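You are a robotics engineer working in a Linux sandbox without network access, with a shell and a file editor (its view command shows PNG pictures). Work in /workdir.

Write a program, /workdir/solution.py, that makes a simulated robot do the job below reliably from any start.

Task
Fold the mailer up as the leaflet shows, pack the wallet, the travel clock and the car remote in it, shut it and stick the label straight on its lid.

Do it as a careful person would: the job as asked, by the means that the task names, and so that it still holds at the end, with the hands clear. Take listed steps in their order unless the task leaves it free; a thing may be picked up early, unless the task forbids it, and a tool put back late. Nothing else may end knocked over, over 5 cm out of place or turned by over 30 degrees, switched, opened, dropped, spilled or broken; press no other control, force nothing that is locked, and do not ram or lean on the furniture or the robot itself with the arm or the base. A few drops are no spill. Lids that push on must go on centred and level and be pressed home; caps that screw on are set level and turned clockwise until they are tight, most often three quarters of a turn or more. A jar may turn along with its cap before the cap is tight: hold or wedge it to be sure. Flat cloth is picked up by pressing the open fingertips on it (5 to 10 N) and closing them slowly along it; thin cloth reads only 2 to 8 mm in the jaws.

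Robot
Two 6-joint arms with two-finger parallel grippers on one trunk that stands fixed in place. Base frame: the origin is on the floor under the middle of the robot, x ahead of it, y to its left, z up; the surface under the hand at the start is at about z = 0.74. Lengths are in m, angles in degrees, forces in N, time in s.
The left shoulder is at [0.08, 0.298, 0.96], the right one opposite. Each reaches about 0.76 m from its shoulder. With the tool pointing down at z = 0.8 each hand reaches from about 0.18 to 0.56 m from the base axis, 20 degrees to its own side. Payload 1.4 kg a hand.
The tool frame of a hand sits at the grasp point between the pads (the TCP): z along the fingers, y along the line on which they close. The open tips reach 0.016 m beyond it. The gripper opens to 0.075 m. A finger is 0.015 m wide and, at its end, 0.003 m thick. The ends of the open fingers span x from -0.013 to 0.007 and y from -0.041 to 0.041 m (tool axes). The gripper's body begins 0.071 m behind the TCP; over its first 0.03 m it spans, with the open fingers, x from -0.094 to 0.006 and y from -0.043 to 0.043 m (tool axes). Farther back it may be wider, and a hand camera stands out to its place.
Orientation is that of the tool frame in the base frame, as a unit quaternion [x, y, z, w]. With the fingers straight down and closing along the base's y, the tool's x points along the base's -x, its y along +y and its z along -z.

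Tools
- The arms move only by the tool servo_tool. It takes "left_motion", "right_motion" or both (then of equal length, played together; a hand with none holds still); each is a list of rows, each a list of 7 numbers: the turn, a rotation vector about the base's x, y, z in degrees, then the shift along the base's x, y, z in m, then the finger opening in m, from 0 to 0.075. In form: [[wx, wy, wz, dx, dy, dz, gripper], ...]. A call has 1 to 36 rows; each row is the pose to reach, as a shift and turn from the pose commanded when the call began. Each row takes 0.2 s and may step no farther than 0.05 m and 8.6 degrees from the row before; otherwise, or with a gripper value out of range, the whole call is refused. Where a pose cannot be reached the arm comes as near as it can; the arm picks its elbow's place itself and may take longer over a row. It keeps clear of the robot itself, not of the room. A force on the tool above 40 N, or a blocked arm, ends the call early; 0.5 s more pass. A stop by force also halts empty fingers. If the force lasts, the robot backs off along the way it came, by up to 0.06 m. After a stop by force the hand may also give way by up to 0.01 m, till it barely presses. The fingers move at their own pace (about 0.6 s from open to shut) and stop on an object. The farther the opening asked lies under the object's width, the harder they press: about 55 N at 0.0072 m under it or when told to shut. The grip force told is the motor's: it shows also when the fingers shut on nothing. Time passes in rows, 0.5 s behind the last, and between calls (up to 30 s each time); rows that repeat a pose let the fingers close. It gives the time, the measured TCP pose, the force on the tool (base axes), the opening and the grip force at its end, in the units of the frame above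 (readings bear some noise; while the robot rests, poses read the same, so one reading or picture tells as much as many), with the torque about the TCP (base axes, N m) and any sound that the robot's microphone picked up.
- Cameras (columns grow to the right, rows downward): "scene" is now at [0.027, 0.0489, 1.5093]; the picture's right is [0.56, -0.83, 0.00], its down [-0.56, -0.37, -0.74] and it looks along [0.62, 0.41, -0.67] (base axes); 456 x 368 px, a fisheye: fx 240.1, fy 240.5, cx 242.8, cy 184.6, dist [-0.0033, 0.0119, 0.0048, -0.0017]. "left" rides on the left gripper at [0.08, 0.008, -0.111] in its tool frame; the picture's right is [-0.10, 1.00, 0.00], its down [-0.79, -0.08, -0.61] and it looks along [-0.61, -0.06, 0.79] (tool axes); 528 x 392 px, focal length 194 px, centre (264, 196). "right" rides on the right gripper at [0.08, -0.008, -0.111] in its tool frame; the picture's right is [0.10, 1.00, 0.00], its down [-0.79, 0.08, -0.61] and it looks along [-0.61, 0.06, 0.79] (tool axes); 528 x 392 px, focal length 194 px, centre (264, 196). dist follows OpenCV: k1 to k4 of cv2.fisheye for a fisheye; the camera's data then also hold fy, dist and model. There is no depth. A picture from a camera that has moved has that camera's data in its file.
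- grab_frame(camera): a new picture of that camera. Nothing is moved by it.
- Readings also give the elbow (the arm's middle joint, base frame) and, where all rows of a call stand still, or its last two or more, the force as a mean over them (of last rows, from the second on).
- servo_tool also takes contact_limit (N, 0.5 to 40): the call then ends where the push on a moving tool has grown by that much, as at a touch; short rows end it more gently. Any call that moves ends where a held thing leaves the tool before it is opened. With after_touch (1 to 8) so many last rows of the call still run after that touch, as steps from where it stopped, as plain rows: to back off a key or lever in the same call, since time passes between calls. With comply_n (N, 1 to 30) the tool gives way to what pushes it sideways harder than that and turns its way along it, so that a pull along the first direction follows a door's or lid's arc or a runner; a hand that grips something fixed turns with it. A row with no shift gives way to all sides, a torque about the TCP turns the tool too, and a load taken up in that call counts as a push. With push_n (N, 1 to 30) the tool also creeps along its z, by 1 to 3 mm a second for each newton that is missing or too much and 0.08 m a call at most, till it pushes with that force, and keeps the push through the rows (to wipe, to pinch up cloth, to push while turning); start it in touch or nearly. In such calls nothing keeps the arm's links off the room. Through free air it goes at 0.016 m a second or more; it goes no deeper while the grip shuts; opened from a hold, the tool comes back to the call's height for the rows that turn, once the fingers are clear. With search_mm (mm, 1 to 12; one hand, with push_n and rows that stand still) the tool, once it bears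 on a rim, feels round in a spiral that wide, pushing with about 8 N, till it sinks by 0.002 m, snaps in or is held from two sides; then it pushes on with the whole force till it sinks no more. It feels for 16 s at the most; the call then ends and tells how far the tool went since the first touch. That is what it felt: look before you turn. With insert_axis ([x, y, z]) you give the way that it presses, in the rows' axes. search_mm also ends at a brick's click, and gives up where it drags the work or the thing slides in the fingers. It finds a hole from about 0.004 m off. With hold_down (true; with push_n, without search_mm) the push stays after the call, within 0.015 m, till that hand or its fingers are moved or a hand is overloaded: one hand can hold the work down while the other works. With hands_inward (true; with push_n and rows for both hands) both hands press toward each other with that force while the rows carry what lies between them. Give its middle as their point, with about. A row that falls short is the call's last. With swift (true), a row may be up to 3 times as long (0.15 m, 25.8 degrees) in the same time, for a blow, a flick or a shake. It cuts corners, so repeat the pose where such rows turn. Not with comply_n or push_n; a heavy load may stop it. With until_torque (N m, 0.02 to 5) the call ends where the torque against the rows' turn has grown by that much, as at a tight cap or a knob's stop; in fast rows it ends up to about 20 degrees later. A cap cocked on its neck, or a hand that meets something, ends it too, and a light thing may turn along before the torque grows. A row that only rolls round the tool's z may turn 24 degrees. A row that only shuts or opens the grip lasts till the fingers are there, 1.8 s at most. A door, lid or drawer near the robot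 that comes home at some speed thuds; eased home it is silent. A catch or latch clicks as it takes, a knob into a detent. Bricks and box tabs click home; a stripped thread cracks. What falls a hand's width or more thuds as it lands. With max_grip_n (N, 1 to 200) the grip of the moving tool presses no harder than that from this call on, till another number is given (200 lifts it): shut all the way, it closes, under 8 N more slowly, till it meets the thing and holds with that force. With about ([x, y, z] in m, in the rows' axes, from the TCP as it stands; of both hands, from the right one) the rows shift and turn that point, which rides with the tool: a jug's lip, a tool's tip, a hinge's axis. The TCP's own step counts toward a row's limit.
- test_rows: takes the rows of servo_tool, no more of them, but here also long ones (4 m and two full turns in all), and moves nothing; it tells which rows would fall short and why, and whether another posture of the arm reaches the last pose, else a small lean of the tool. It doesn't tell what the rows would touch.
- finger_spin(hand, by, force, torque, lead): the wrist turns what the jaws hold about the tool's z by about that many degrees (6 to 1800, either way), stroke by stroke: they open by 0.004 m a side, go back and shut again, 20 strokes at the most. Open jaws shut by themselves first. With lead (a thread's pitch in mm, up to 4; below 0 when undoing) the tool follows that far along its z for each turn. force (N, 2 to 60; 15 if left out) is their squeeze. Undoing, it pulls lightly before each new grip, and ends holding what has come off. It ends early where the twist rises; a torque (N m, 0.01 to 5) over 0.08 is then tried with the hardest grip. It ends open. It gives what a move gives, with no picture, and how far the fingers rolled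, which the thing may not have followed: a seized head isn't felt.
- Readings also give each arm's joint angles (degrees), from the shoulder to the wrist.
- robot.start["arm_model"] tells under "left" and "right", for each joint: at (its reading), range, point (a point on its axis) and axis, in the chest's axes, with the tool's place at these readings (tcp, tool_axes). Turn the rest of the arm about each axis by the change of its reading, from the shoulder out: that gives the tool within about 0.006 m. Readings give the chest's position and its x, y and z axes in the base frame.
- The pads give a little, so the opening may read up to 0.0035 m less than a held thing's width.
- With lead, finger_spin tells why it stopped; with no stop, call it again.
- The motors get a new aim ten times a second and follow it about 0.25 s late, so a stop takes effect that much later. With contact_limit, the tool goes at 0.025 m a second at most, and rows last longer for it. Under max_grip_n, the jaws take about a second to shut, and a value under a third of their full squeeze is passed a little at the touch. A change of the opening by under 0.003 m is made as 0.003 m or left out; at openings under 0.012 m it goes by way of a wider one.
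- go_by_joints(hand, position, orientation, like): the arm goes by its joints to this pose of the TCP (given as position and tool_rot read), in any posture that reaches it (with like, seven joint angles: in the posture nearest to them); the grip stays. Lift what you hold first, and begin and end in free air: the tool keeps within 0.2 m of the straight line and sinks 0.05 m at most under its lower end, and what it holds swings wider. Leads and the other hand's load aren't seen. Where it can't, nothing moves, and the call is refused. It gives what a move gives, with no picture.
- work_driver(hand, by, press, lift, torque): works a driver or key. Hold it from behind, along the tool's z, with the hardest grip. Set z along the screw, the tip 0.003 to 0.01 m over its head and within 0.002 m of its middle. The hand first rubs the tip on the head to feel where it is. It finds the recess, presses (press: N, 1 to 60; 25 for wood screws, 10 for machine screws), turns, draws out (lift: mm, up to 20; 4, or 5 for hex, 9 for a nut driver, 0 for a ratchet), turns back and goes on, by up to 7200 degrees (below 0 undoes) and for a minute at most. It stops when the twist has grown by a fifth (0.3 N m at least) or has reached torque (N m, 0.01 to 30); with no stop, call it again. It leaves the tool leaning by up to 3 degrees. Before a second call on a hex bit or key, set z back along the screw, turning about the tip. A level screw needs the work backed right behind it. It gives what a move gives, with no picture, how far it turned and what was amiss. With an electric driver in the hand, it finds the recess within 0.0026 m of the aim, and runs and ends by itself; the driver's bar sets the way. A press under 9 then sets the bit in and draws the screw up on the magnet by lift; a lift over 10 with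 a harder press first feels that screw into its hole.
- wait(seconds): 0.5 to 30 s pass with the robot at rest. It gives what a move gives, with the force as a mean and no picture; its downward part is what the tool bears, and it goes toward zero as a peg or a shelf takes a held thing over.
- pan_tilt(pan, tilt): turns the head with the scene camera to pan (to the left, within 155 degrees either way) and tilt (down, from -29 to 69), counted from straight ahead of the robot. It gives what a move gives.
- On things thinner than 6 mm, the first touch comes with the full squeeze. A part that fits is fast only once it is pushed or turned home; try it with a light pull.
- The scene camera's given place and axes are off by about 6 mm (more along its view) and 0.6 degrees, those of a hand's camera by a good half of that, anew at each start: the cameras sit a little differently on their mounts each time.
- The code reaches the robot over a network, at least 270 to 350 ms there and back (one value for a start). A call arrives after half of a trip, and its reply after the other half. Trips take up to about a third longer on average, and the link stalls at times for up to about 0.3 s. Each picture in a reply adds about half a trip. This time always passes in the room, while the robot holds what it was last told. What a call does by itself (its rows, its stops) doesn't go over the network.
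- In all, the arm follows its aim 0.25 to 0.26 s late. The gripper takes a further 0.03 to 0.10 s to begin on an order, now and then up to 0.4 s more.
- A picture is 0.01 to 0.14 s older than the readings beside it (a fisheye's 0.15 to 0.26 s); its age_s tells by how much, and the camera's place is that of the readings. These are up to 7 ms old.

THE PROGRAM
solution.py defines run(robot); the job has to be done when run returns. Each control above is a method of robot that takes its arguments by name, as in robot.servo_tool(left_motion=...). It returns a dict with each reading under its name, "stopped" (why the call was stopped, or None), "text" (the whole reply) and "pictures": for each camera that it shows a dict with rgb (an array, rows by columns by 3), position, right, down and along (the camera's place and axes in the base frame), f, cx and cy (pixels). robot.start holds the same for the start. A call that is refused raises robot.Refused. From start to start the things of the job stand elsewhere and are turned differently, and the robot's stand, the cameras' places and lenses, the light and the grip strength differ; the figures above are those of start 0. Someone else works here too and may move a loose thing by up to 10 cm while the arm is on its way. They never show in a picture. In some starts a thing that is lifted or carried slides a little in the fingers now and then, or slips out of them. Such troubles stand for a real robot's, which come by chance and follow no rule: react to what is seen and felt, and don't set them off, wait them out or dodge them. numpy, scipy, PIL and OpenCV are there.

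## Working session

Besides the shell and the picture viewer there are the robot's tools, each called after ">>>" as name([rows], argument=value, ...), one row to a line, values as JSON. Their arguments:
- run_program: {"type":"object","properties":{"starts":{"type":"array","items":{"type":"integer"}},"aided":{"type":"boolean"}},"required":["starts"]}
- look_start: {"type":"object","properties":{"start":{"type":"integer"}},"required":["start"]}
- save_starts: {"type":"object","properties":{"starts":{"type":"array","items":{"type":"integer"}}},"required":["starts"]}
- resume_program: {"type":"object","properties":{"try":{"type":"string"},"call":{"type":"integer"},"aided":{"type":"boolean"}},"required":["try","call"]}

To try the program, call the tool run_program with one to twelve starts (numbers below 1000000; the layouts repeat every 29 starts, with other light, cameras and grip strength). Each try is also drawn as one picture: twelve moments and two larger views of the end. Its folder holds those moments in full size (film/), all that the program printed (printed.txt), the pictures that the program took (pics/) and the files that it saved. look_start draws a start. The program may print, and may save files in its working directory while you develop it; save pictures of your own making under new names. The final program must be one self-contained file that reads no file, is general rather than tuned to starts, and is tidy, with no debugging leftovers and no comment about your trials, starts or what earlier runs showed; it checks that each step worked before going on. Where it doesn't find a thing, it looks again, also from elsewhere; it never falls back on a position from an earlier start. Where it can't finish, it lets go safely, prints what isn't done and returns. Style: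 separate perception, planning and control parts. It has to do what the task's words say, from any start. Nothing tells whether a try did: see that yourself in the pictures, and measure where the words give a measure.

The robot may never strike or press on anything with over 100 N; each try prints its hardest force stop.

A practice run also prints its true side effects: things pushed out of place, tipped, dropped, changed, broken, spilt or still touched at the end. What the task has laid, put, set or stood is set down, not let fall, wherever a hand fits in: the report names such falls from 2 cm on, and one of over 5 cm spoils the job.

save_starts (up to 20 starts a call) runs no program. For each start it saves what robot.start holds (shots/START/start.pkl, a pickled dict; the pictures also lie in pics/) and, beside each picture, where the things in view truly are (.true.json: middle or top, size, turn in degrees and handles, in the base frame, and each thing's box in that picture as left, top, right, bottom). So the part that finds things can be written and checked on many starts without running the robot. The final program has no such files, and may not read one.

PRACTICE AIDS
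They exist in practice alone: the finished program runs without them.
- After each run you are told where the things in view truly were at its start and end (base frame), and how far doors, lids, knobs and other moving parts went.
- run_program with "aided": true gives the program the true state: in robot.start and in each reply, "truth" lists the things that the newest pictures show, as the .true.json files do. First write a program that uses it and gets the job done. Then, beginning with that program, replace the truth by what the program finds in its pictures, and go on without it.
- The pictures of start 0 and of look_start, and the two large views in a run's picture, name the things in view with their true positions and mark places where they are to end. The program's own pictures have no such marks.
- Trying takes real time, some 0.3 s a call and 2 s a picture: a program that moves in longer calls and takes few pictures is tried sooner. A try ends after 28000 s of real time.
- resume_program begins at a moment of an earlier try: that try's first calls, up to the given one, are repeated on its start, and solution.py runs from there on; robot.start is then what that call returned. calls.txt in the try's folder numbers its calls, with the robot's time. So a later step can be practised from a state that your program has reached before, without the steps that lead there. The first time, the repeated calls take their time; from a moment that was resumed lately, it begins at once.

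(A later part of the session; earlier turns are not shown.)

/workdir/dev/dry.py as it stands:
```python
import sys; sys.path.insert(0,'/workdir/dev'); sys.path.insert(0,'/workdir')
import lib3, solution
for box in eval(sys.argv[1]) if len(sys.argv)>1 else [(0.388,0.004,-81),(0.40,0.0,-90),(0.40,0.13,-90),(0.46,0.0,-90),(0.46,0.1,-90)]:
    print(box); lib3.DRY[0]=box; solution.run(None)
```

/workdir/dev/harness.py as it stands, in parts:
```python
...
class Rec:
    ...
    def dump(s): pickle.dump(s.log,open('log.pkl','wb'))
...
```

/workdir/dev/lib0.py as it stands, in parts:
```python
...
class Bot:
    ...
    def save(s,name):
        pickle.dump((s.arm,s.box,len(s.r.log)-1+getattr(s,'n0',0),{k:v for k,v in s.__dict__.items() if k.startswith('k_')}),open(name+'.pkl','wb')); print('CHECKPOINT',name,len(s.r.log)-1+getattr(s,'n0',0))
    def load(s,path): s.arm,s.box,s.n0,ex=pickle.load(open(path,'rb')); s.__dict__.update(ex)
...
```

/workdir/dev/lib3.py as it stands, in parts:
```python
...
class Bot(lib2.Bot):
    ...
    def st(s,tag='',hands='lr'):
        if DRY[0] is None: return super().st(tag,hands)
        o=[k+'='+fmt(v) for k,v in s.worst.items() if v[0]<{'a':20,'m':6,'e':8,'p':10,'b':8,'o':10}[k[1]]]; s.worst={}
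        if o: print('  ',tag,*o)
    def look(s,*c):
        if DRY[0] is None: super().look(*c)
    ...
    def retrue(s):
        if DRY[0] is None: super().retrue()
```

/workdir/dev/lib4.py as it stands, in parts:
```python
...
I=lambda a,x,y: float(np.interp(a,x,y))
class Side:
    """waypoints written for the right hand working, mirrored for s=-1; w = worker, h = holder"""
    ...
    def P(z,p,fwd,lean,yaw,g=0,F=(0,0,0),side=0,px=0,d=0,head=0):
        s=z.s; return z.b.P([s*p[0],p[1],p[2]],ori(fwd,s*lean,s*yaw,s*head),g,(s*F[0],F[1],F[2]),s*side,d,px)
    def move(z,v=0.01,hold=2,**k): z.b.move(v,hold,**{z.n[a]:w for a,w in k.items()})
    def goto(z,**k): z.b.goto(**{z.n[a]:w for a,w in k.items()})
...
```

>>> resume_program(try="093_start11", call=25, aided=true)

```text
start 11: the program ran to its end; ended at 149 s after 33 calls; force stops 0; side effects: none; picture: runs/094_start11/film.png
truly, at the start (base frame, m): mailer middle [0.388, 0.004, 0.741], turned -81.0 degrees; wallet middle [0.401, 0.49, 0.748], turned 153.0 degrees; mailer inside top [0.392, 0.005, 0.743], turned -81.0 degrees; travel clock middle [0.325, 0.33, 0.748], turned 50.0 degrees; car remote middle [0.535, -0.195, 0.748], turned 34.0 degrees; label middle [0.376, -0.354, 0.815], turned -106.0 degrees; mailer left inner wall middle [0.355, 0.213, 0.741], turned to -0.0 degrees (shut 90.0, open 0.0); mailer left wall top middle [0.361, 0.175, 0.741], turned to -0.0 degrees (shut 90.0, open 0.0); mailer left outer wall middle [0.367, 0.137, 0.741], turned to -0.0 degrees (shut 90.0, open 0.0); label feeder middle [0.422, -0.367, 0.777], turned -106.0 degrees; mailer left back ear middle [0.451, 0.133, 0.741], turned to 0.0 degrees (shut 90.0, open 0.0); mailer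 left front ear middle [0.288, 0.107, 0.741], turned to -0.0 degrees (shut 90.0, open 0.0); mailer left lid wing middle [0.534, 0.142, 0.741], turned to 0.0 degrees (shut 90.0, open 0.0); mailer back wall middle [0.471, 0.018, 0.741], turned to -0.0 degrees (shut 90.0, open 0.0); mailer front wall middle [0.305, -0.009, 0.741], turned to 0.0 degrees (shut 90.0, open 0.0); mailer lid middle [0.553, 0.031, 0.741], turned to -0.0 degrees (shut 90.0, open 0.0)
truly, at the end (base frame, m): mailer middle [0.388, 0.005, 0.742], turned -81.0 degrees; wallet middle [0.401, 0.49, 0.748], turned 153.0 degrees; mailer inside top [0.392, 0.005, 0.743], turned -81.0 degrees; travel clock middle [0.325, 0.33, 0.748], turned 50.0 degrees; car remote middle [0.535, -0.195, 0.748], turned 34.0 degrees; label middle [0.376, -0.354, 0.815], turned -106.0 degrees; mailer left inner wall middle [0.355, 0.213, 0.742], turned to -0.2 degrees (shut 90.0, open 0.0); mailer left wall top middle [0.361, 0.175, 0.742], turned to 0.8 degrees (shut 90.0, open 0.0); mailer right inner wall middle [0.421, -0.203, 0.742], turned to 0.0 degrees (shut 90.0, open 0.0); mailer right wall top middle [0.415, -0.166, 0.742], turned to 0.4 degrees (shut 90.0, open 0.0); label feeder middle [0.422, -0.367, 0.777], turned -106.0 degrees; mailer left outer wall middle [0.367, 0.137, 0.741], turned to -0.0 degrees (shut 90.0, open 0.0); mailer right outer wall middle [0.409, -0.128, 0.741], turned to -0.0 degrees (shut 90.0, open 0.0); mailer left front ear middle [0.288, 0.107, 0.742], turned to 0.0 degrees (shut 90.0, open 0.0); mailer left back ear middle [0.452, 0.133, 0.742], turned to 0.0 degrees (shut 90.0, open 0.0); mailer right front ear middle [0.324, -0.123, 0.742], turned to 0.0 degrees (shut 90.0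, open 0.0)
truly, parts that move: mailer left inner wall turns from 90 (shut) to 0 (open) degrees: -0 at the start, -0.2 to 14.5 on the way, -0.2 at the end; mailer left wall top turns from 90 (shut) to 0 (open) degrees: -0 at the start, -0 to 15 on the way, 0.8 at the end; mailer left outer wall turns from 90 (shut) to 0 (open) degrees: -0 at the start, -0 to -0 on the way, -0 at the end; mailer left back ear turns from 90 (shut) to 0 (open) degrees: 0 at the start, 0 to 0 on the way, 0 at the end; mailer left front ear turns from 90 (shut) to 0 (open) degrees: -0 at the start, -0 to -0 on the way, 0 at the end; mailer left lid wing turns from 90 (shut) to 0 (open) degrees: 0 at the start, 0 to 0 on the way, 0 at the end; mailer back wall turns from 90 (shut) to 0 (open) degrees: -0 at the start, -0 to -0 on the way, -0 at the end; mailer front wall turns from 90 (shut) to 0 (open) degrees: 0 at the start, 0 to 0 on the way, 0 at the end
p20 r [236 -24  26] [ 4  0 -1] riw=10 rwt=11 [0 0 2] 0 0
p28 r [222 -23  39] [ 0  2 -1]  [0 0 2] 0 0
p36 r [213 -24  47] [ 0  1 -1]  [0 0 1] 0 0
p44 r [208 -26  54] [ 0  0 -1]  [0 0 1] 0 0
p52 r [200 -26  60] [ 1  0 -1]  [0 0 1] 0 0
p64 r [190 -26  68] [ 0  0 -1]  [0 0 1] 0 0
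peak r [129 -30  47] [1 0 1]  [0 0 1] 0 0
rest  [0 0 2] 0 0
swap  [0 0 2] 0 0
p20 l [-237  -22   28] [-4  0 -1] liw=11 lwt=11 [-1  0  2] 0 0
p28 l [-233  -22   37] [-4  0 -2] liw=14 lwt=15 [-1  0  2] 0 0
p36 l [-211  -21   50] [ 0  2 -1]  [-1  0  2] 0 0
p44 l [-206  -22   57] [ 0  0 -1]  [-1  0  2] 0 0
p52 l [-200  -24   62] [ 0  1 -1]  [-1  0  2] 0 0
p64 l [-190  -26   69] [ 0  0 -1]  [-1  0  2] 0 0
peak l [-138  -31   42] [0 0 1]  [-1  0  2] 0 0
rest  [-1  0  2] 0 0
both  [0 0 2] 0 0
CHECKPOINT iw 58
```

```bash
cd /workdir; cat > dev/lib6.py <<'EOF'
from lib5 import *
def prise2(S,N=6,pk=48,top=130):
    b=S.b; w=S.n['w']
    E=lambda x,z,n=0,d=0: S.P([x,-22,z],10,10,0,25,(-n,0,-d),-1,5)
    H=lambda x,z,F=(0,0,0): S.H(x,-15,z,F,10,-42,0)
    S.goto(w=E(256,60)); S.goto(h=H(80,50))
    def A(a,r=148.2,k=1):
        c,s=cs(a); n=k*I(a,[25,48],[N,N-1.5]); f=k*min(0.9,a*0.06)
        return S.P([98+r*c,-22,0.5+r*s],10,I(a,[0,60],[10,20]),0,25,(-n*c-f*s,0,f*c-n*s),-1,5)
    S.move(h=[H(80,3),H(80,3,[2,0,-14])],w=[E(256,10),E(256,1),E(256,1,0,1.5)],hold=0)
    S.move(0.003,w=[E(249,0,2,1.5),E(246,0,4,3)],hold=0)
    S.move(h=[H(80,3,[N-4,0,-10-N])],w=[E(246,0,N,3)])
    for a0,a1 in((0,16),(16,32),(32,pk)):
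        S.move(0.006,w=[A(a) for a in range(a0+4,a1+1,4)]); b.st('s%d'%a1,w)
    def U(a,r=76,deep=18,f=0):
        c,s=cs(a); return S.P([170+r*c,-22,0.5+r*s],10,I(a,[40,70,130],[33,25,32]),0,I(a,[60,100],[40,25]),(-f*s,0,f*c),-1,5,deep)
    S.move(0.015,w=[A(pk,k=0),A(pk-12,170,0),S.P([262,-22,30],10,20,0,40,side=-1,px=5),S.P([255,-22,8],10,28,0,40,side=-1,px=5)]); b.st('rest',w)
    S.move(0.006,w=[U(20,deep=20),U(28,f=1)],h=[H(80,3),H(80,40)]); b.st('under',w); b.look(w)
    S.move(h=[H(138,40),H(138,3),H(138,3,[0,0,-12])]); b.st('held',w)
    for a0,a1 in((28,36),(36,44),(44,60)):
        S.move(0.004,w=[U(a,f=2) for a in range(a0+4,a1+1,4)]); b.st('p%d'%a1,w)
    S.move(0.006,w=[U(a,I(a,[60,85],[76,60]),I(a,[60,85],[18,0]),2) for a in range(65,top+1,5)]); b.st('peak',w)
    S.move(w=[U(a,60,0) for a in range(top-10,69,-10)]+[U(65,115,0)]); b.st('rest','')
    S.move(h=[H(138,3),H(138,60)],w=[S.P([240,-22,110],10,10,0,25)]); b.st('free','')
EOF
cat > solution.py <<'EOF'
import sys; sys.path.insert(0,'/workdir/dev')
from lib6 import *
def run(robot):
    b=Bot(robot); b.load('/workdir/runs/005_start11/cal.pkl'); R,L=Side(b,1),Side(b,-1)
    try:
        prise2(R); b.retrue(); b.goto(l=L.P([100,0,140],10,0,0)); b.goto(l=L.P([256,0,100],10,0,0)); b.goto(r=R.P([100,0,160],10,0,0)); b.st('swap','')
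        prise2(L,pk=40); b.retrue(); b.goto(r=R.P([60,0,150],10,20,0)); b.goto(r=R.P([240,0,130],0,30,0,30)); b.st('both',''); b.save('iw')
    finally: b.r.dump()
EOF
python3 dev/dry.py "[(0.388,0.004,-81)]"
```

```text
(0.388, 0.004, -81)
   peak aa=19:f-/rail
```

```bash
cd /workdir; sed -i 's/S.P(\[262,-22,30\],10,20,0,40,side=-1,px=5),S.P(\[255,-22,8\],10,28,0,40,side=-1,px=5)/S.P([254,-22,50],10,8,0,40,side=-1,px=5),S.P([254,-22,6],10,8,0,40,side=-1,px=5),S.P([240,-22,6],10,14,0,40,side=-1,px=5)/' dev/lib6.py; python3 dev/dry.py "[(0.388,0.004,-81)]"
```

```text
(0.388, 0.004, -81)
   peak aa=19:f-/rail
```

>>> resume_program(try="094_start11", call=25, aided=true)

```text
start 11: the program ran to its end; ended at 171 s after 41 calls; force stops 0; side effects: none; picture: runs/095_start11/film.png
truly, at the start (base frame, m): mailer middle [0.388, 0.004, 0.741], turned -81.0 degrees; wallet middle [0.401, 0.49, 0.748], turned 153.0 degrees; mailer inside top [0.392, 0.005, 0.743], turned -81.0 degrees; travel clock middle [0.325, 0.33, 0.748], turned 50.0 degrees; car remote middle [0.535, -0.195, 0.748], turned 34.0 degrees; label middle [0.376, -0.354, 0.815], turned -106.0 degrees; mailer left inner wall middle [0.355, 0.213, 0.741], turned to -0.0 degrees (shut 90.0, open 0.0); mailer left wall top middle [0.361, 0.175, 0.741], turned to -0.0 degrees (shut 90.0, open 0.0); mailer left outer wall middle [0.367, 0.137, 0.741], turned to -0.0 degrees (shut 90.0, open 0.0); label feeder middle [0.422, -0.367, 0.777], turned -106.0 degrees; mailer left back ear middle [0.451, 0.133, 0.741], turned to 0.0 degrees (shut 90.0, open 0.0); mailer left front ear middle [0.288, 0.107, 0.741], turned to -0.0 degrees (shut 90.0, open 0.0); mailer left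 lid wing middle [0.534, 0.142, 0.741], turned to 0.0 degrees (shut 90.0, open 0.0); mailer back wall middle [0.471, 0.018, 0.741], turned to -0.0 degrees (shut 90.0, open 0.0); mailer front wall middle [0.305, -0.009, 0.741], turned to 0.0 degrees (shut 90.0, open 0.0); mailer lid middle [0.553, 0.031, 0.741], turned to -0.0 degrees (shut 90.0, open 0.0)
truly, at the end (base frame, m): mailer middle [0.389, 0.01, 0.742], turned -81.0 degrees; wallet middle [0.401, 0.49, 0.748], turned 153.0 degrees; mailer inside top [0.393, 0.011, 0.743], turned -81.0 degrees; travel clock middle [0.325, 0.33, 0.748], turned 50.0 degrees; car remote middle [0.535, -0.195, 0.748], turned 34.0 degrees; label middle [0.376, -0.354, 0.815], turned -106.0 degrees; mailer left inner wall middle [0.357, 0.218, 0.747], turned to 1.1 degrees (shut 90.0, open 0.0); mailer right inner wall middle [0.421, -0.197, 0.749], turned to 1.4 degrees (shut 90.0, open 0.0); mailer left wall top middle [0.362, 0.181, 0.742], turned to 7.4 degrees (shut 90.0, open 0.0); mailer right wall top middle [0.415, -0.161, 0.742], turned to 9.5 degrees (shut 90.0, open 0.0); mailer left outer wall middle [0.368, 0.143, 0.742], turned to -0.0 degrees (shut 90.0, open 0.0); label feeder middle [0.422, -0.368, 0.777], turned -106.0 degrees; mailer right outer wall middle [0.409, -0.122, 0.742], turned to -0.0 degrees (shut 90.0, open 0.0); mailer left front ear middle [0.289, 0.113, 0.742], turned to 0.0 degrees (shut 90.0, open 0.0); mailer left back ear middle [0.453, 0.138, 0.742], turned to 0.0 degrees (shut 90.0, open 0.0); mailer right back ear middle [0.488, -0.092, 0.742], turned to 0.0 degrees (shut 90.0, open 0.0)
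truly, parts that move: mailer left inner wall turns from 90 (shut) to 0 (open) degrees: -0 at the start, -1.6 to 13.9 on the way, 1.1 at the end; mailer left wall top turns from 90 (shut) to 0 (open) degrees: -0 at the start, -0 to 14.1 on the way, 7.4 at the end; mailer left outer wall turns from 90 (shut) to 0 (open) degrees: -0 at the start, -0 to 3.7 on the way, -0 at the end; mailer left back ear turns from 90 (shut) to 0 (open) degrees: 0 at the start, 0 to 0 on the way, 0 at the end; mailer left front ear turns from 90 (shut) to 0 (open) degrees: -0 at the start, -0 to -0 on the way, 0 at the end; mailer left lid wing turns from 90 (shut) to 0 (open) degrees: 0 at the start, 0 to 0 on the way, 0 at the end; mailer back wall turns from 90 (shut) to 0 (open) degrees: -0 at the start, -0 to -0 on the way, -0 at the end; mailer front wall turns from 90 (shut) to 0 (open) degrees: 0 at the start, 0 to 0 on the way, 0 at the end
s16 r [232 -24  42] [ 5 -1  0] riw=13 row=4 rwt=13 [0 0 1] 0 0
s32 r [200 -29  78] [ 0  0 -1] rwt=6 [0 0 1] 0 0
s48 r [181 -29 109] [ 0  0 -1] rwt=6 [0 0 1] 0 0
rest r [243 -22   7] [ 0 -1  1] rwt=6 [0 0 1] 0 0
under r [236 -22  36] [ 0  0 -1] rwt=10 [-7  2  2] 0 0
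held r [236 -22  36] [ 0  0 -1] rwt=10 [-7  2  2] 0 0
p36 r [226 -21  49] [ 0  1 -1] rwt=10 [-7  2  2] 0 0
p44 r [216 -23  57] [ 1  2 -1] rwt=10 [-7  2  2] 0 0
p60 r [200 -22  69] [ 1  3 -1] rwt=10 [-7  2  2] 0 0
peak r [131 -26  48] [3 1 3] rwt=10 [-7  2  2] 0 0
rest rwt=10 [-7  2  2] 0 0
free rwt=10 [-6  2  2] 0 0
swap rwt=10 [0 0 2] 0 0
s16 l [-231  -22   44] [-4  1  0] liw=14 low=4 lwt=14 [0 0 1] 0 0
s32 l [-203  -24   82] [ 0  0 -2] liw=-2 lwt=4 [0 0 1] 0 0
s40 l [-194  -24   98] [-1  0 -1] liw=-2 lwt=4 [0 0 1] 0 0
rest l [-244  -23    6] [0 0 0] lwt=4 [0 0 1] 0 0
under l [-238  -22   37] [-1  0 -1] lwt=7 [0 0 2] 0 0
held l [-238  -22   37] [-1  1 -1] lwt=7 [0 0 2] 0 0
p36 l [-227  -20   49] [ 0  0 -1] lwt=7 [0 0 2] 0 0
p44 l [-218  -20   57] [ 0  0 -1] lwt=7 [0 0 2] 0 0
p60 l [-200  -20   70] [ 0  0 -2] lwt=7 [0 0 2] 0 0
peak l [-130  -25   48] [-4 -1  5] lwt=7 [0 0 2] 0 0
rest lwt=7 [0 0 2] 0 0
free lwt=7 [0 0 2] 0 0
both lwt=7 rwt=10 [0 0 2] 0 0
CHECKPOINT iw 66
```

```bash
cd /workdir; ls; wc -l dev/*.py; cat dev/lib0.py dev/lib1.py dev/lib2.py
```

```text
dev
pics
runs
shots
solution.py
start0
v
   38 dev/clear.py
    9 dev/d1.py
   14 dev/d2.py
    4 dev/dry.py
   38 dev/flatfit.py
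   90 dev/geo.py
   17 dev/harness.py
   31 dev/kin.py
  129 dev/lib0.py
   31 dev/lib1.py
   36 dev/lib2.py
   50 dev/lib3.py
  192 dev/lib4.py
  122 dev/lib5.py
   24 dev/lib6.py
   40 dev/opt.py
    8 dev/s066.py
   22 dev/s_left.py
   12 dev/show.py
   27 dev/t1.py
   24 dev/t10.py
   16 dev/t11.py
   14 dev/t12.py
    7 dev/t13.py
   13 dev/t14.py
   12 dev/t15.py
   15 dev/t16.py
   16 dev/t17.py
   23 dev/t18.py
   28 dev/t19.py
   37 dev/t2.py
   16 dev/t20.py
   14 dev/t21.py
   34 dev/t3.py
   13 dev/t4.py
   22 dev/t5.py
   17 dev/t6.py
   15 dev/t7.py
   12 dev/t8.py
    9 dev/t9.py
   34 dev/util.py
   21 dev/view.py
 1346 total
"""experiment library"""
import numpy as np, cv2, pickle, time, re
from scipy.optimize import least_squares
from scipy.spatial.transform import Rotation as Rot
from kin import *
from harness import Rec, orient, mat, rv
import flatfit as ff
from util import camR, project, ray, onplane
np.set_printoptions(suppress=True,linewidth=200,precision=3)
CAM={h:(mat(D(v)),np.array([0.08,0.008*SIDE[h],-0.111])) for h,v in (('left',[-28.47,-31.35,91.76]),('right',[-30.6,-27.71,81.09]))}
K=np.array([194.55,263.5,195.5,0]); SAG=D([0,0.05,0.05,0.48,1.1,1.1]); TZ=0.74
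def grav(h,a):
    p,R,P,A=chain(h,a)
    C=np.array([(P[1]+P[2])/2,(P[2]+P[3])/2,(P[3]+P[4])/2,P[4],P[4]+R@[0.005,0,0.08]]); m=np.array([1.47,0.98,0.47,0.4,0.7])*9.81
    out=np.zeros(6)
    for j in range(1,6):
        d=m[j-1:]@(C[j-1:]-P[j]); out[j]=-d[1]*A[j,0]+d[0]*A[j,1]
    return out
class Arm:
    def __init__(s,h): s.h=h; s.x=np.zeros(18); s.b0=np.array([0.06,0.3*SIDE[h],0.96]); s.cmd=None; s.g=0.075; s.goal=None
    def pose(s,a,x=None,tau=None):
        x=s.x if x is None else x
        p,T=fk(s.h,a+D(x[:6])+SAG*(grav(s.h,a) if tau is None else tau)); B=mat(D(x[12:15]))
        return B@(p-s.b0)+s.b0+x[15:18]/1000,B@T
    def cam(s,a,x=None,tau=None):
        x=s.x if x is None else x
        p,T=s.pose(a,x,tau); return T@mat(D(x[6:9]))@CAM[s.h][0],p+T@(CAM[s.h][1]+x[9:12]/1000)
    def solve(s,p,R,F=None):
        if F is not None:
            a,m=s.solve(p,R); t,T,P,A=chain(s.h,a); t=t+T@[0,0,0.016]
            return a+(np.cross(t-P,F)*A).sum(1)/STIFF,m
        B=mat(D(s.x[12:15])); a,m=ik(s.h,B.T@(np.asarray(p)-s.b0-s.x[15:18]/1000)+s.b0,B.T@R)
        a=a-D(s.x[:6]); return a-SAG*grav(s.h,a),m
STIFF=np.array([80,80,80,16,11.5,11.])
PRIOR=np.r_[0.7,1,1,1.5,1.5,3,[.25]*3,[3.5]*3,[.5]*3,[5]*3]
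class Bot:
    def __init__(s,robot):
        s.r=Rec(robot); s.last=robot.start; s.arm={h:Arm(h) for h in SIDE}; s.box=np.zeros(3)
    def save(s,name):
        pickle.dump((s.arm,s.box,len(s.r.log)-1+getattr(s,'n0',0),{k:v for k,v in s.__dict__.items() if k.startswith('k_')}),open(name+'.pkl','wb')); print('CHECKPOINT',name,len(s.r.log)-1+getattr(s,'n0',0))
    def load(s,path): s.arm,s.box,s.n0,ex=pickle.load(open(path,'rb')); s.__dict__.update(ex)
    def q(s,h):
        a=ik(h,np.array(s.last[h+'_position']),Rot.from_quat(s.last[h+'_tool_rot']).as_matrix())[0]
        return 0.5*(a+joints(h,s.last[h+'_joint angles']))
    def anchor(s,h,p,R):
        s.last=s.r.go_by_joints(hand=h,position=list(map(float,p)),orientation=Rot.from_matrix(R).as_quat().tolist()); s.arm[h].cmd=ik(h,np.array(p),R)[0]; s.arm[h].goal=(np.array(p,float),R)
    def play(s,paths,hold=1,**kw):
        """paths: hand -> list of (joint angles, grip)"""
        n=max(len(v) for v in paths.values())+hold
        paths={h:list(v)+[v[-1]]*(n-len(v)) for h,v in paths.items()}
        i=0
        while i<n:
            args={}
            for h,v in paths.items():
                p0,R0=fk(h,s.arm[h].cmd); rows=[]
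                for a,g in v[i:i+36]:
                    p,R=fk(h,a); rows.append([*map(float,np.degrees(rv(R@R0.T))),*map(float,p-p0),float(g)])
                args[h+'_motion']=rows; s.arm[h].cmd,s.arm[h].g=v[i:i+36][-1]
            s.last=s.r.servo_tool(**args,**kw)
            if s.last['stopped']:
                if 'held thing' not in s.last['stopped']: raise RuntimeError(s.last['stopped'])
                print('STOP',s.last['stopped'][:60]); back={}; i+=int(re.search(r'row (\d+)',s.last['stopped'])[1])
                for h,A in s.arm.items():
                    if h in paths: A.cmd,A.g=paths[h][i-1]
                    a=ik(h,np.array(s.last[h+'_position']),Rot.from_quat(s.last[h+'_tool_rot']).as_matrix())[0]; back[h]=[(a+(A.cmd-a)*k/5,A.g) for k in range(1,6)]; A.cmd=a
                Bot.play(s,back)
            else: i+=36
            for k in s.last:
                if not k.startswith(('left_','right_','chest','head pan','stopped','text','time_s','truth','pictures','stops so')) and 'joints allow' not in k: print('NOTE',k,s.last[k])
                if 'out of reach' in k: raise RuntimeError(k)
        return s.last
    def jpath(s,h,p,R,g=None,v=0.04):
        A=s.arm[h]; a0=A.cmd; a1,m=A.solve(p,R); g=A.g if g is None else g
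        if m<0: print('UNREACHABLE',h,p,np.degrees(a1))
        for n in range(1,100):
            Q=[a0+(a1-a0)*i/n for i in range(n+1)]; P=[fk(h,a) for a in Q]
            if all(np.linalg.norm(P[i][0]-P[i+1][0])<v and np.linalg.norm(rv(P[i][1]@P[i+1][1].T))<D(8) for i in range(n)): break
        A.goal=(np.array(p,float),R); return [(a,g) for a in Q[1:]]
    def lpath(s,h,way,v=0.01,w=6,g=None):
        A=s.arm[h]; out=[]; g=A.g if g is None else g
        for wp in way:
            p,R=wp[:2]; g=wp[2] if len(wp)>2 and wp[2] is not None else g; F0=getattr(A,'F',np.zeros(3)); F=np.array(wp[3],float) if len(wp)>3 else np.zeros(3); A.F=F
            p0,R0=A.goal; p=np.array(p,float); d=rv(R@R0.T); n=max(1,int(np.ceil(max(np.linalg.norm(p-p0)/v,np.linalg.norm(d)/D(w),np.linalg.norm(F-F0)/2.5))))
            for i in range(1,n+1):
                a,m=A.solve(p0+(p-p0)*i/n,mat(d*i/n)@R0,F0+(F-F0)*i/n); out.append((a,g))
                if m<0: print('UNREACHABLE',h,p,np.degrees(a))
            A.goal=(p,R)
        return out
    def go(s,h,p,R,g=None): return s.play({h:s.jpath(h,p,R,g)},2)
    def line(s,h,way,v=0.01,g=None,hold=2,**kw): return s.play({h:s.lpath(h,way,v,g=g)},hold,**kw)
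    def pic(s,c):
        p=s.r.grab_frame(camera=c)['pictures'][c]
        if c in SIDE: p['q']=s.q(c); p['pose']=s.arm[c].cam(p['q'])
        p['tools']={h:s.arm[h].pose(s.q(h))+(s.last[h+'_width'],) for h in SIDE}; p['box']=s.box.copy()
        return p
    def calibrate(s,box):
        s.box=np.array(box,float); P,N=ff.samples(); obs=[]; rng=np.random.default_rng(0)
        M=rz(box[2]); c=np.array([box[0],box[1],TZ]); mid=c+M@[0,0.05,0]
        for h in SIDE:
            sd=SIDE[h]; s.go(h,[0.33,0.15*sd,0.97],DOWN)
            for tilt,az,yaw,z in [(0,0,0,.95),(35,-90,-30,.9),(35,0,0,.97),(20,-45,-120,.92),(30,60,-90,.9),(10,180,-45,.88),(40,-120,-70,.95),(25,-45,45,.95)]:
                R=orient(tilt,az*sd,yaw*sd); v=R@[-0.2,0,0.98]; p=mid+v*(z-TZ)/v[2]-R@[0.05,0,0]; p[2]=z
                if s.arm[h].solve(p,R)[1]<0.05: print('skip',h,tilt,az,yaw); continue
                s.go(h,p,R); pc=s.pic(h); Rc,o=pc['pose']
                Rc,o,good,q,n,r=ff.fitpose(pc['rgb'],M.T@Rc,M.T@(o-c),K,P,N)
                if good.sum()>120 and r.std()<0.5: obs.append((h,pc['q'],Rc,o,grav(h,pc['q'])))
                else: print('bad fit',good.sum(),r.std())
            s.go(h,[0.33,0.15*sd,0.97],DOWN); s.go(h,[0.25,0.45*sd,1.0],orient(0,0,30*sd))
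        def res(x):
            M=rz(box[2]+x[38]/1000); c=np.array([box[0]+x[36]/1000,box[1]+x[37]/1000,TZ]); out=[]
            for h,a,Rc,o,tau in obs:
                R2,o2=s.arm[h].cam(a,x[:18] if h=='left' else x[18:36],tau)
                out+=list((o2-M@o-c)*1000/0.45)+list(np.degrees(rv(R2@(M@Rc).T))/0.07)
            return np.r_[out,x[:18]/PRIOR,x[18:36]/PRIOR,x[36:]/np.array(s.boxprior)]
        x=least_squares(res,np.zeros(39)).x; print('cal',len(obs),res(x)[:-39].std(),x[36:]); print(x[:18]); print(x[18:36])
        s.arm['left'].x=x[:18]; s.arm['right'].x=x[18:36]; s.box=s.box+x[36:]/1000
        for h in SIDE: s.arm[h].goal=s.arm[h].pose(s.arm[h].cmd)
    boxprior=[0.5,0.5,3]
    def W(s,p): return rz(s.box[2])@(np.array(p,float)/1000)+[s.box[0],s.box[1],TZ]
    def B(s,p): return rz(s.box[2]).T@(p-np.array([s.box[0],s.box[1],TZ]))*1000
    def tip(s,h,pb,tilt,az,yaw,pt=(0,0,0.016)):
        """tool pose with tool point pt at the box-frame point pb (mm); az, yaw in the frame in which the box stands at -90"""
        R=rz(s.box[2]+np.pi/2)@orient(tilt,az,yaw); return s.W(pb)-R@np.array(pt),R
    def where(s,h,pt=(0,0,0.016)):
        p,R=s.arm[h].pose(s.q(h)); return s.B(p+R@np.array(pt)).round(1)
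    def rep(s,h,tag=''):
        A=s.arm[h]; print(tag,h[0],'cmd',s.B(A.goal[0]+A.goal[1]@[0,0,0.016]).round(1),'is',s.where(h),'dq',np.degrees(s.q(h)-A.cmd).round(2),'F',(rz(s.box[2]).T@s.last.get(h+'_mean force',s.last[h+'_contact_force'])).round(1),'w',s.last[h+'_width'])
    def truth(s):
        print('  truth',' '.join(''.join(w[0] for w in t['name'].split()[1:])+'=%.0f'%t['now'] for t in s.last.get('truth',[]) if abs(t.get('now',0))>0.6),[(t['centre'],t['yaw'],t['tilt']) for t in s.last.get('truth',[]) if t['name']=='mailer'])
"""experiment library, with friction feed-forward"""
from lib0 import *
import lib0
LAG=D([0.15,0.28,0.24,0.17,0.22,0.2])
class Bot(lib0.Bot):
    verbose=False
    def play(s,paths,hold=1,**kw):
        out={}
        for h,v in paths.items():
            A=s.arm[h]; des=getattr(A,'des',A.cmd); sg=getattr(A,'sg',np.zeros(6)); o=[]
            for it in v:
                a,g=it[:2]; a0=it[2] if len(it)>2 else a
                sg=np.clip(sg+(a0-des)/D(0.08),-1,1); des=a0; o.append((a+sg*LAG,g))
            A.des,A.sg=des,sg; out[h]=o
        return super().play(out,hold,**kw)
    def lpath(s,h,way,v=0.01,w=6,g=None):
        A=s.arm[h]; out=[]; g=A.g if g is None else g
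        for wp in way:
            p,R=wp[:2]; g=wp[2] if len(wp)>2 and wp[2] is not None else g; F0=getattr(A,'F',np.zeros(3)); F=np.array(wp[3],float) if len(wp)>3 else np.zeros(3); A.F=F
            p0,R0=A.goal; p=np.array(p,float); d=rv(R@R0.T); n=max(1,int(np.ceil(max(np.linalg.norm(p-p0)/v,np.linalg.norm(d)/D(w),np.linalg.norm(F-F0)/2.5)-1e-6)))
            for i in range(1,n+1):
                pi,Ri=p0+(p-p0)*i/n,mat(d*i/n)@R0
                a,m=A.solve(pi,Ri,F0+(F-F0)*i/n); out.append((a,g,A.solve(pi,Ri)[0]))
                if m<0: raise RuntimeError('UNREACHABLE %s %s %s'%(h,p,np.degrees(a).round()))
            A.goal=(p,R)
        return out
    def Fb(s,f): return rz(s.box[2])@np.array(f,float)
    def rep(s,h,tag=''):
        A=s.arm[h]; print(tag,h[0],'cmd',s.B(A.goal[0]+A.goal[1]@[0,0,0.016]).round(1),'is',s.where(h),'F',(rz(s.box[2]).T@s.last.get(h+'_mean force',s.last[h+'_contact_force'])).round(1),'w',s.last[h+'_width'],s.last.get('sound',''))
    def ang(s):
        return {''.join(w[0] for w in t['name'].split()[1:]):t['now'] for t in s.last.get('truth',[]) if 'now' in t}
"""experiment library: box-frame waypoints"""
from lib1 import *
import lib1, lib0
def solve(s,p,R,F=None,pt=(0,0,0.016)):
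    B=mat(D(s.x[12:15])); a,m=ik(s.h,B.T@(np.asarray(p)-s.b0-s.x[15:18]/1000)+s.b0,B.T@R)
    a=a-D(s.x[:6]); a=a-SAG*grav(s.h,a)
    if F is not None:
        t,T,P,A=chain(s.h,a); tau=(np.cross(t+T@np.array(getattr(s,'pt',pt))-P,F)*A).sum(1); a=a+tau*(1/STIFF+SAG)
    return a,m
lib0.Arm.solve=solve
def cs(a): return np.cos(D(a)),np.sin(D(a))
class Bot(lib1.Bot):
    def T(s,p,tilt,az,yaw,g=0,F=(0,0,0),side=0,px=0,s_=0):
        """waypoint: fingertip (side 0: between the fingers, +-1: that finger's inner corner) at box point p"""
        pt=(px/1000,side*g/2000,0.016-s_/1000); return s.tip(None,p,tilt,az,yaw,pt)+(g/1000,s.Fb(F),pt)
    def lpath(s,h,way,v=0.01,w=6,g=None):
        A=s.arm[h]; out=[]
        for wp in way:
            if len(wp)>4: A.pt=wp[4]
            out+=super().lpath(h,[wp],v,w,g)
        return out
    def goto(s,**k):
        s.play({{'l':'left','r':'right'}[h]:s.jpath({'l':'left','r':'right'}[h],*w[:3]) for h,w in k.items()},1)
    def move(s,v=0.01,hold=2,**k):
        s.play({{'l':'left','r':'right'}[h]:s.lpath({'l':'left','r':'right'}[h],w,v) for h,w in k.items()},hold)
    def st(s,tag='',hands='lr'):
        o=[]
        for h in SIDE:
            if h[0] in hands: o+=[h[0],s.where(h,getattr(s.arm[h],'pt',(0,0,0.016))).round().astype(int),(rz(s.box[2]).T@s.last.get(h+'_mean force',s.last[h+'_contact_force'])).round().astype(int)]
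        m=[(s.B(np.array(t['centre'])).round().astype(int),round(t['yaw']-np.degrees(s.box[2])),t['tilt']) for t in s.last.get('truth',[]) if t['name']=='mailer']
        print(tag,*o,' '.join('%s=%.0f'%kv for kv in sorted(s.ang().items()) if abs(kv[1])>0.6),*(m[0] if m else ()),*[str(v) for k,v in s.last.items() if 'sound' in k or 'heard' in k])
    def look(s,*c):
        for k in c or ('scene',): s.pic({'l':'left','r':'right'}.get(k,k))
    def retrue(s):
        for t in s.last.get('truth',[]):
            if t['name']=='mailer': s.box=np.array([*t['centre'][:2],D(t['yaw'])])
```

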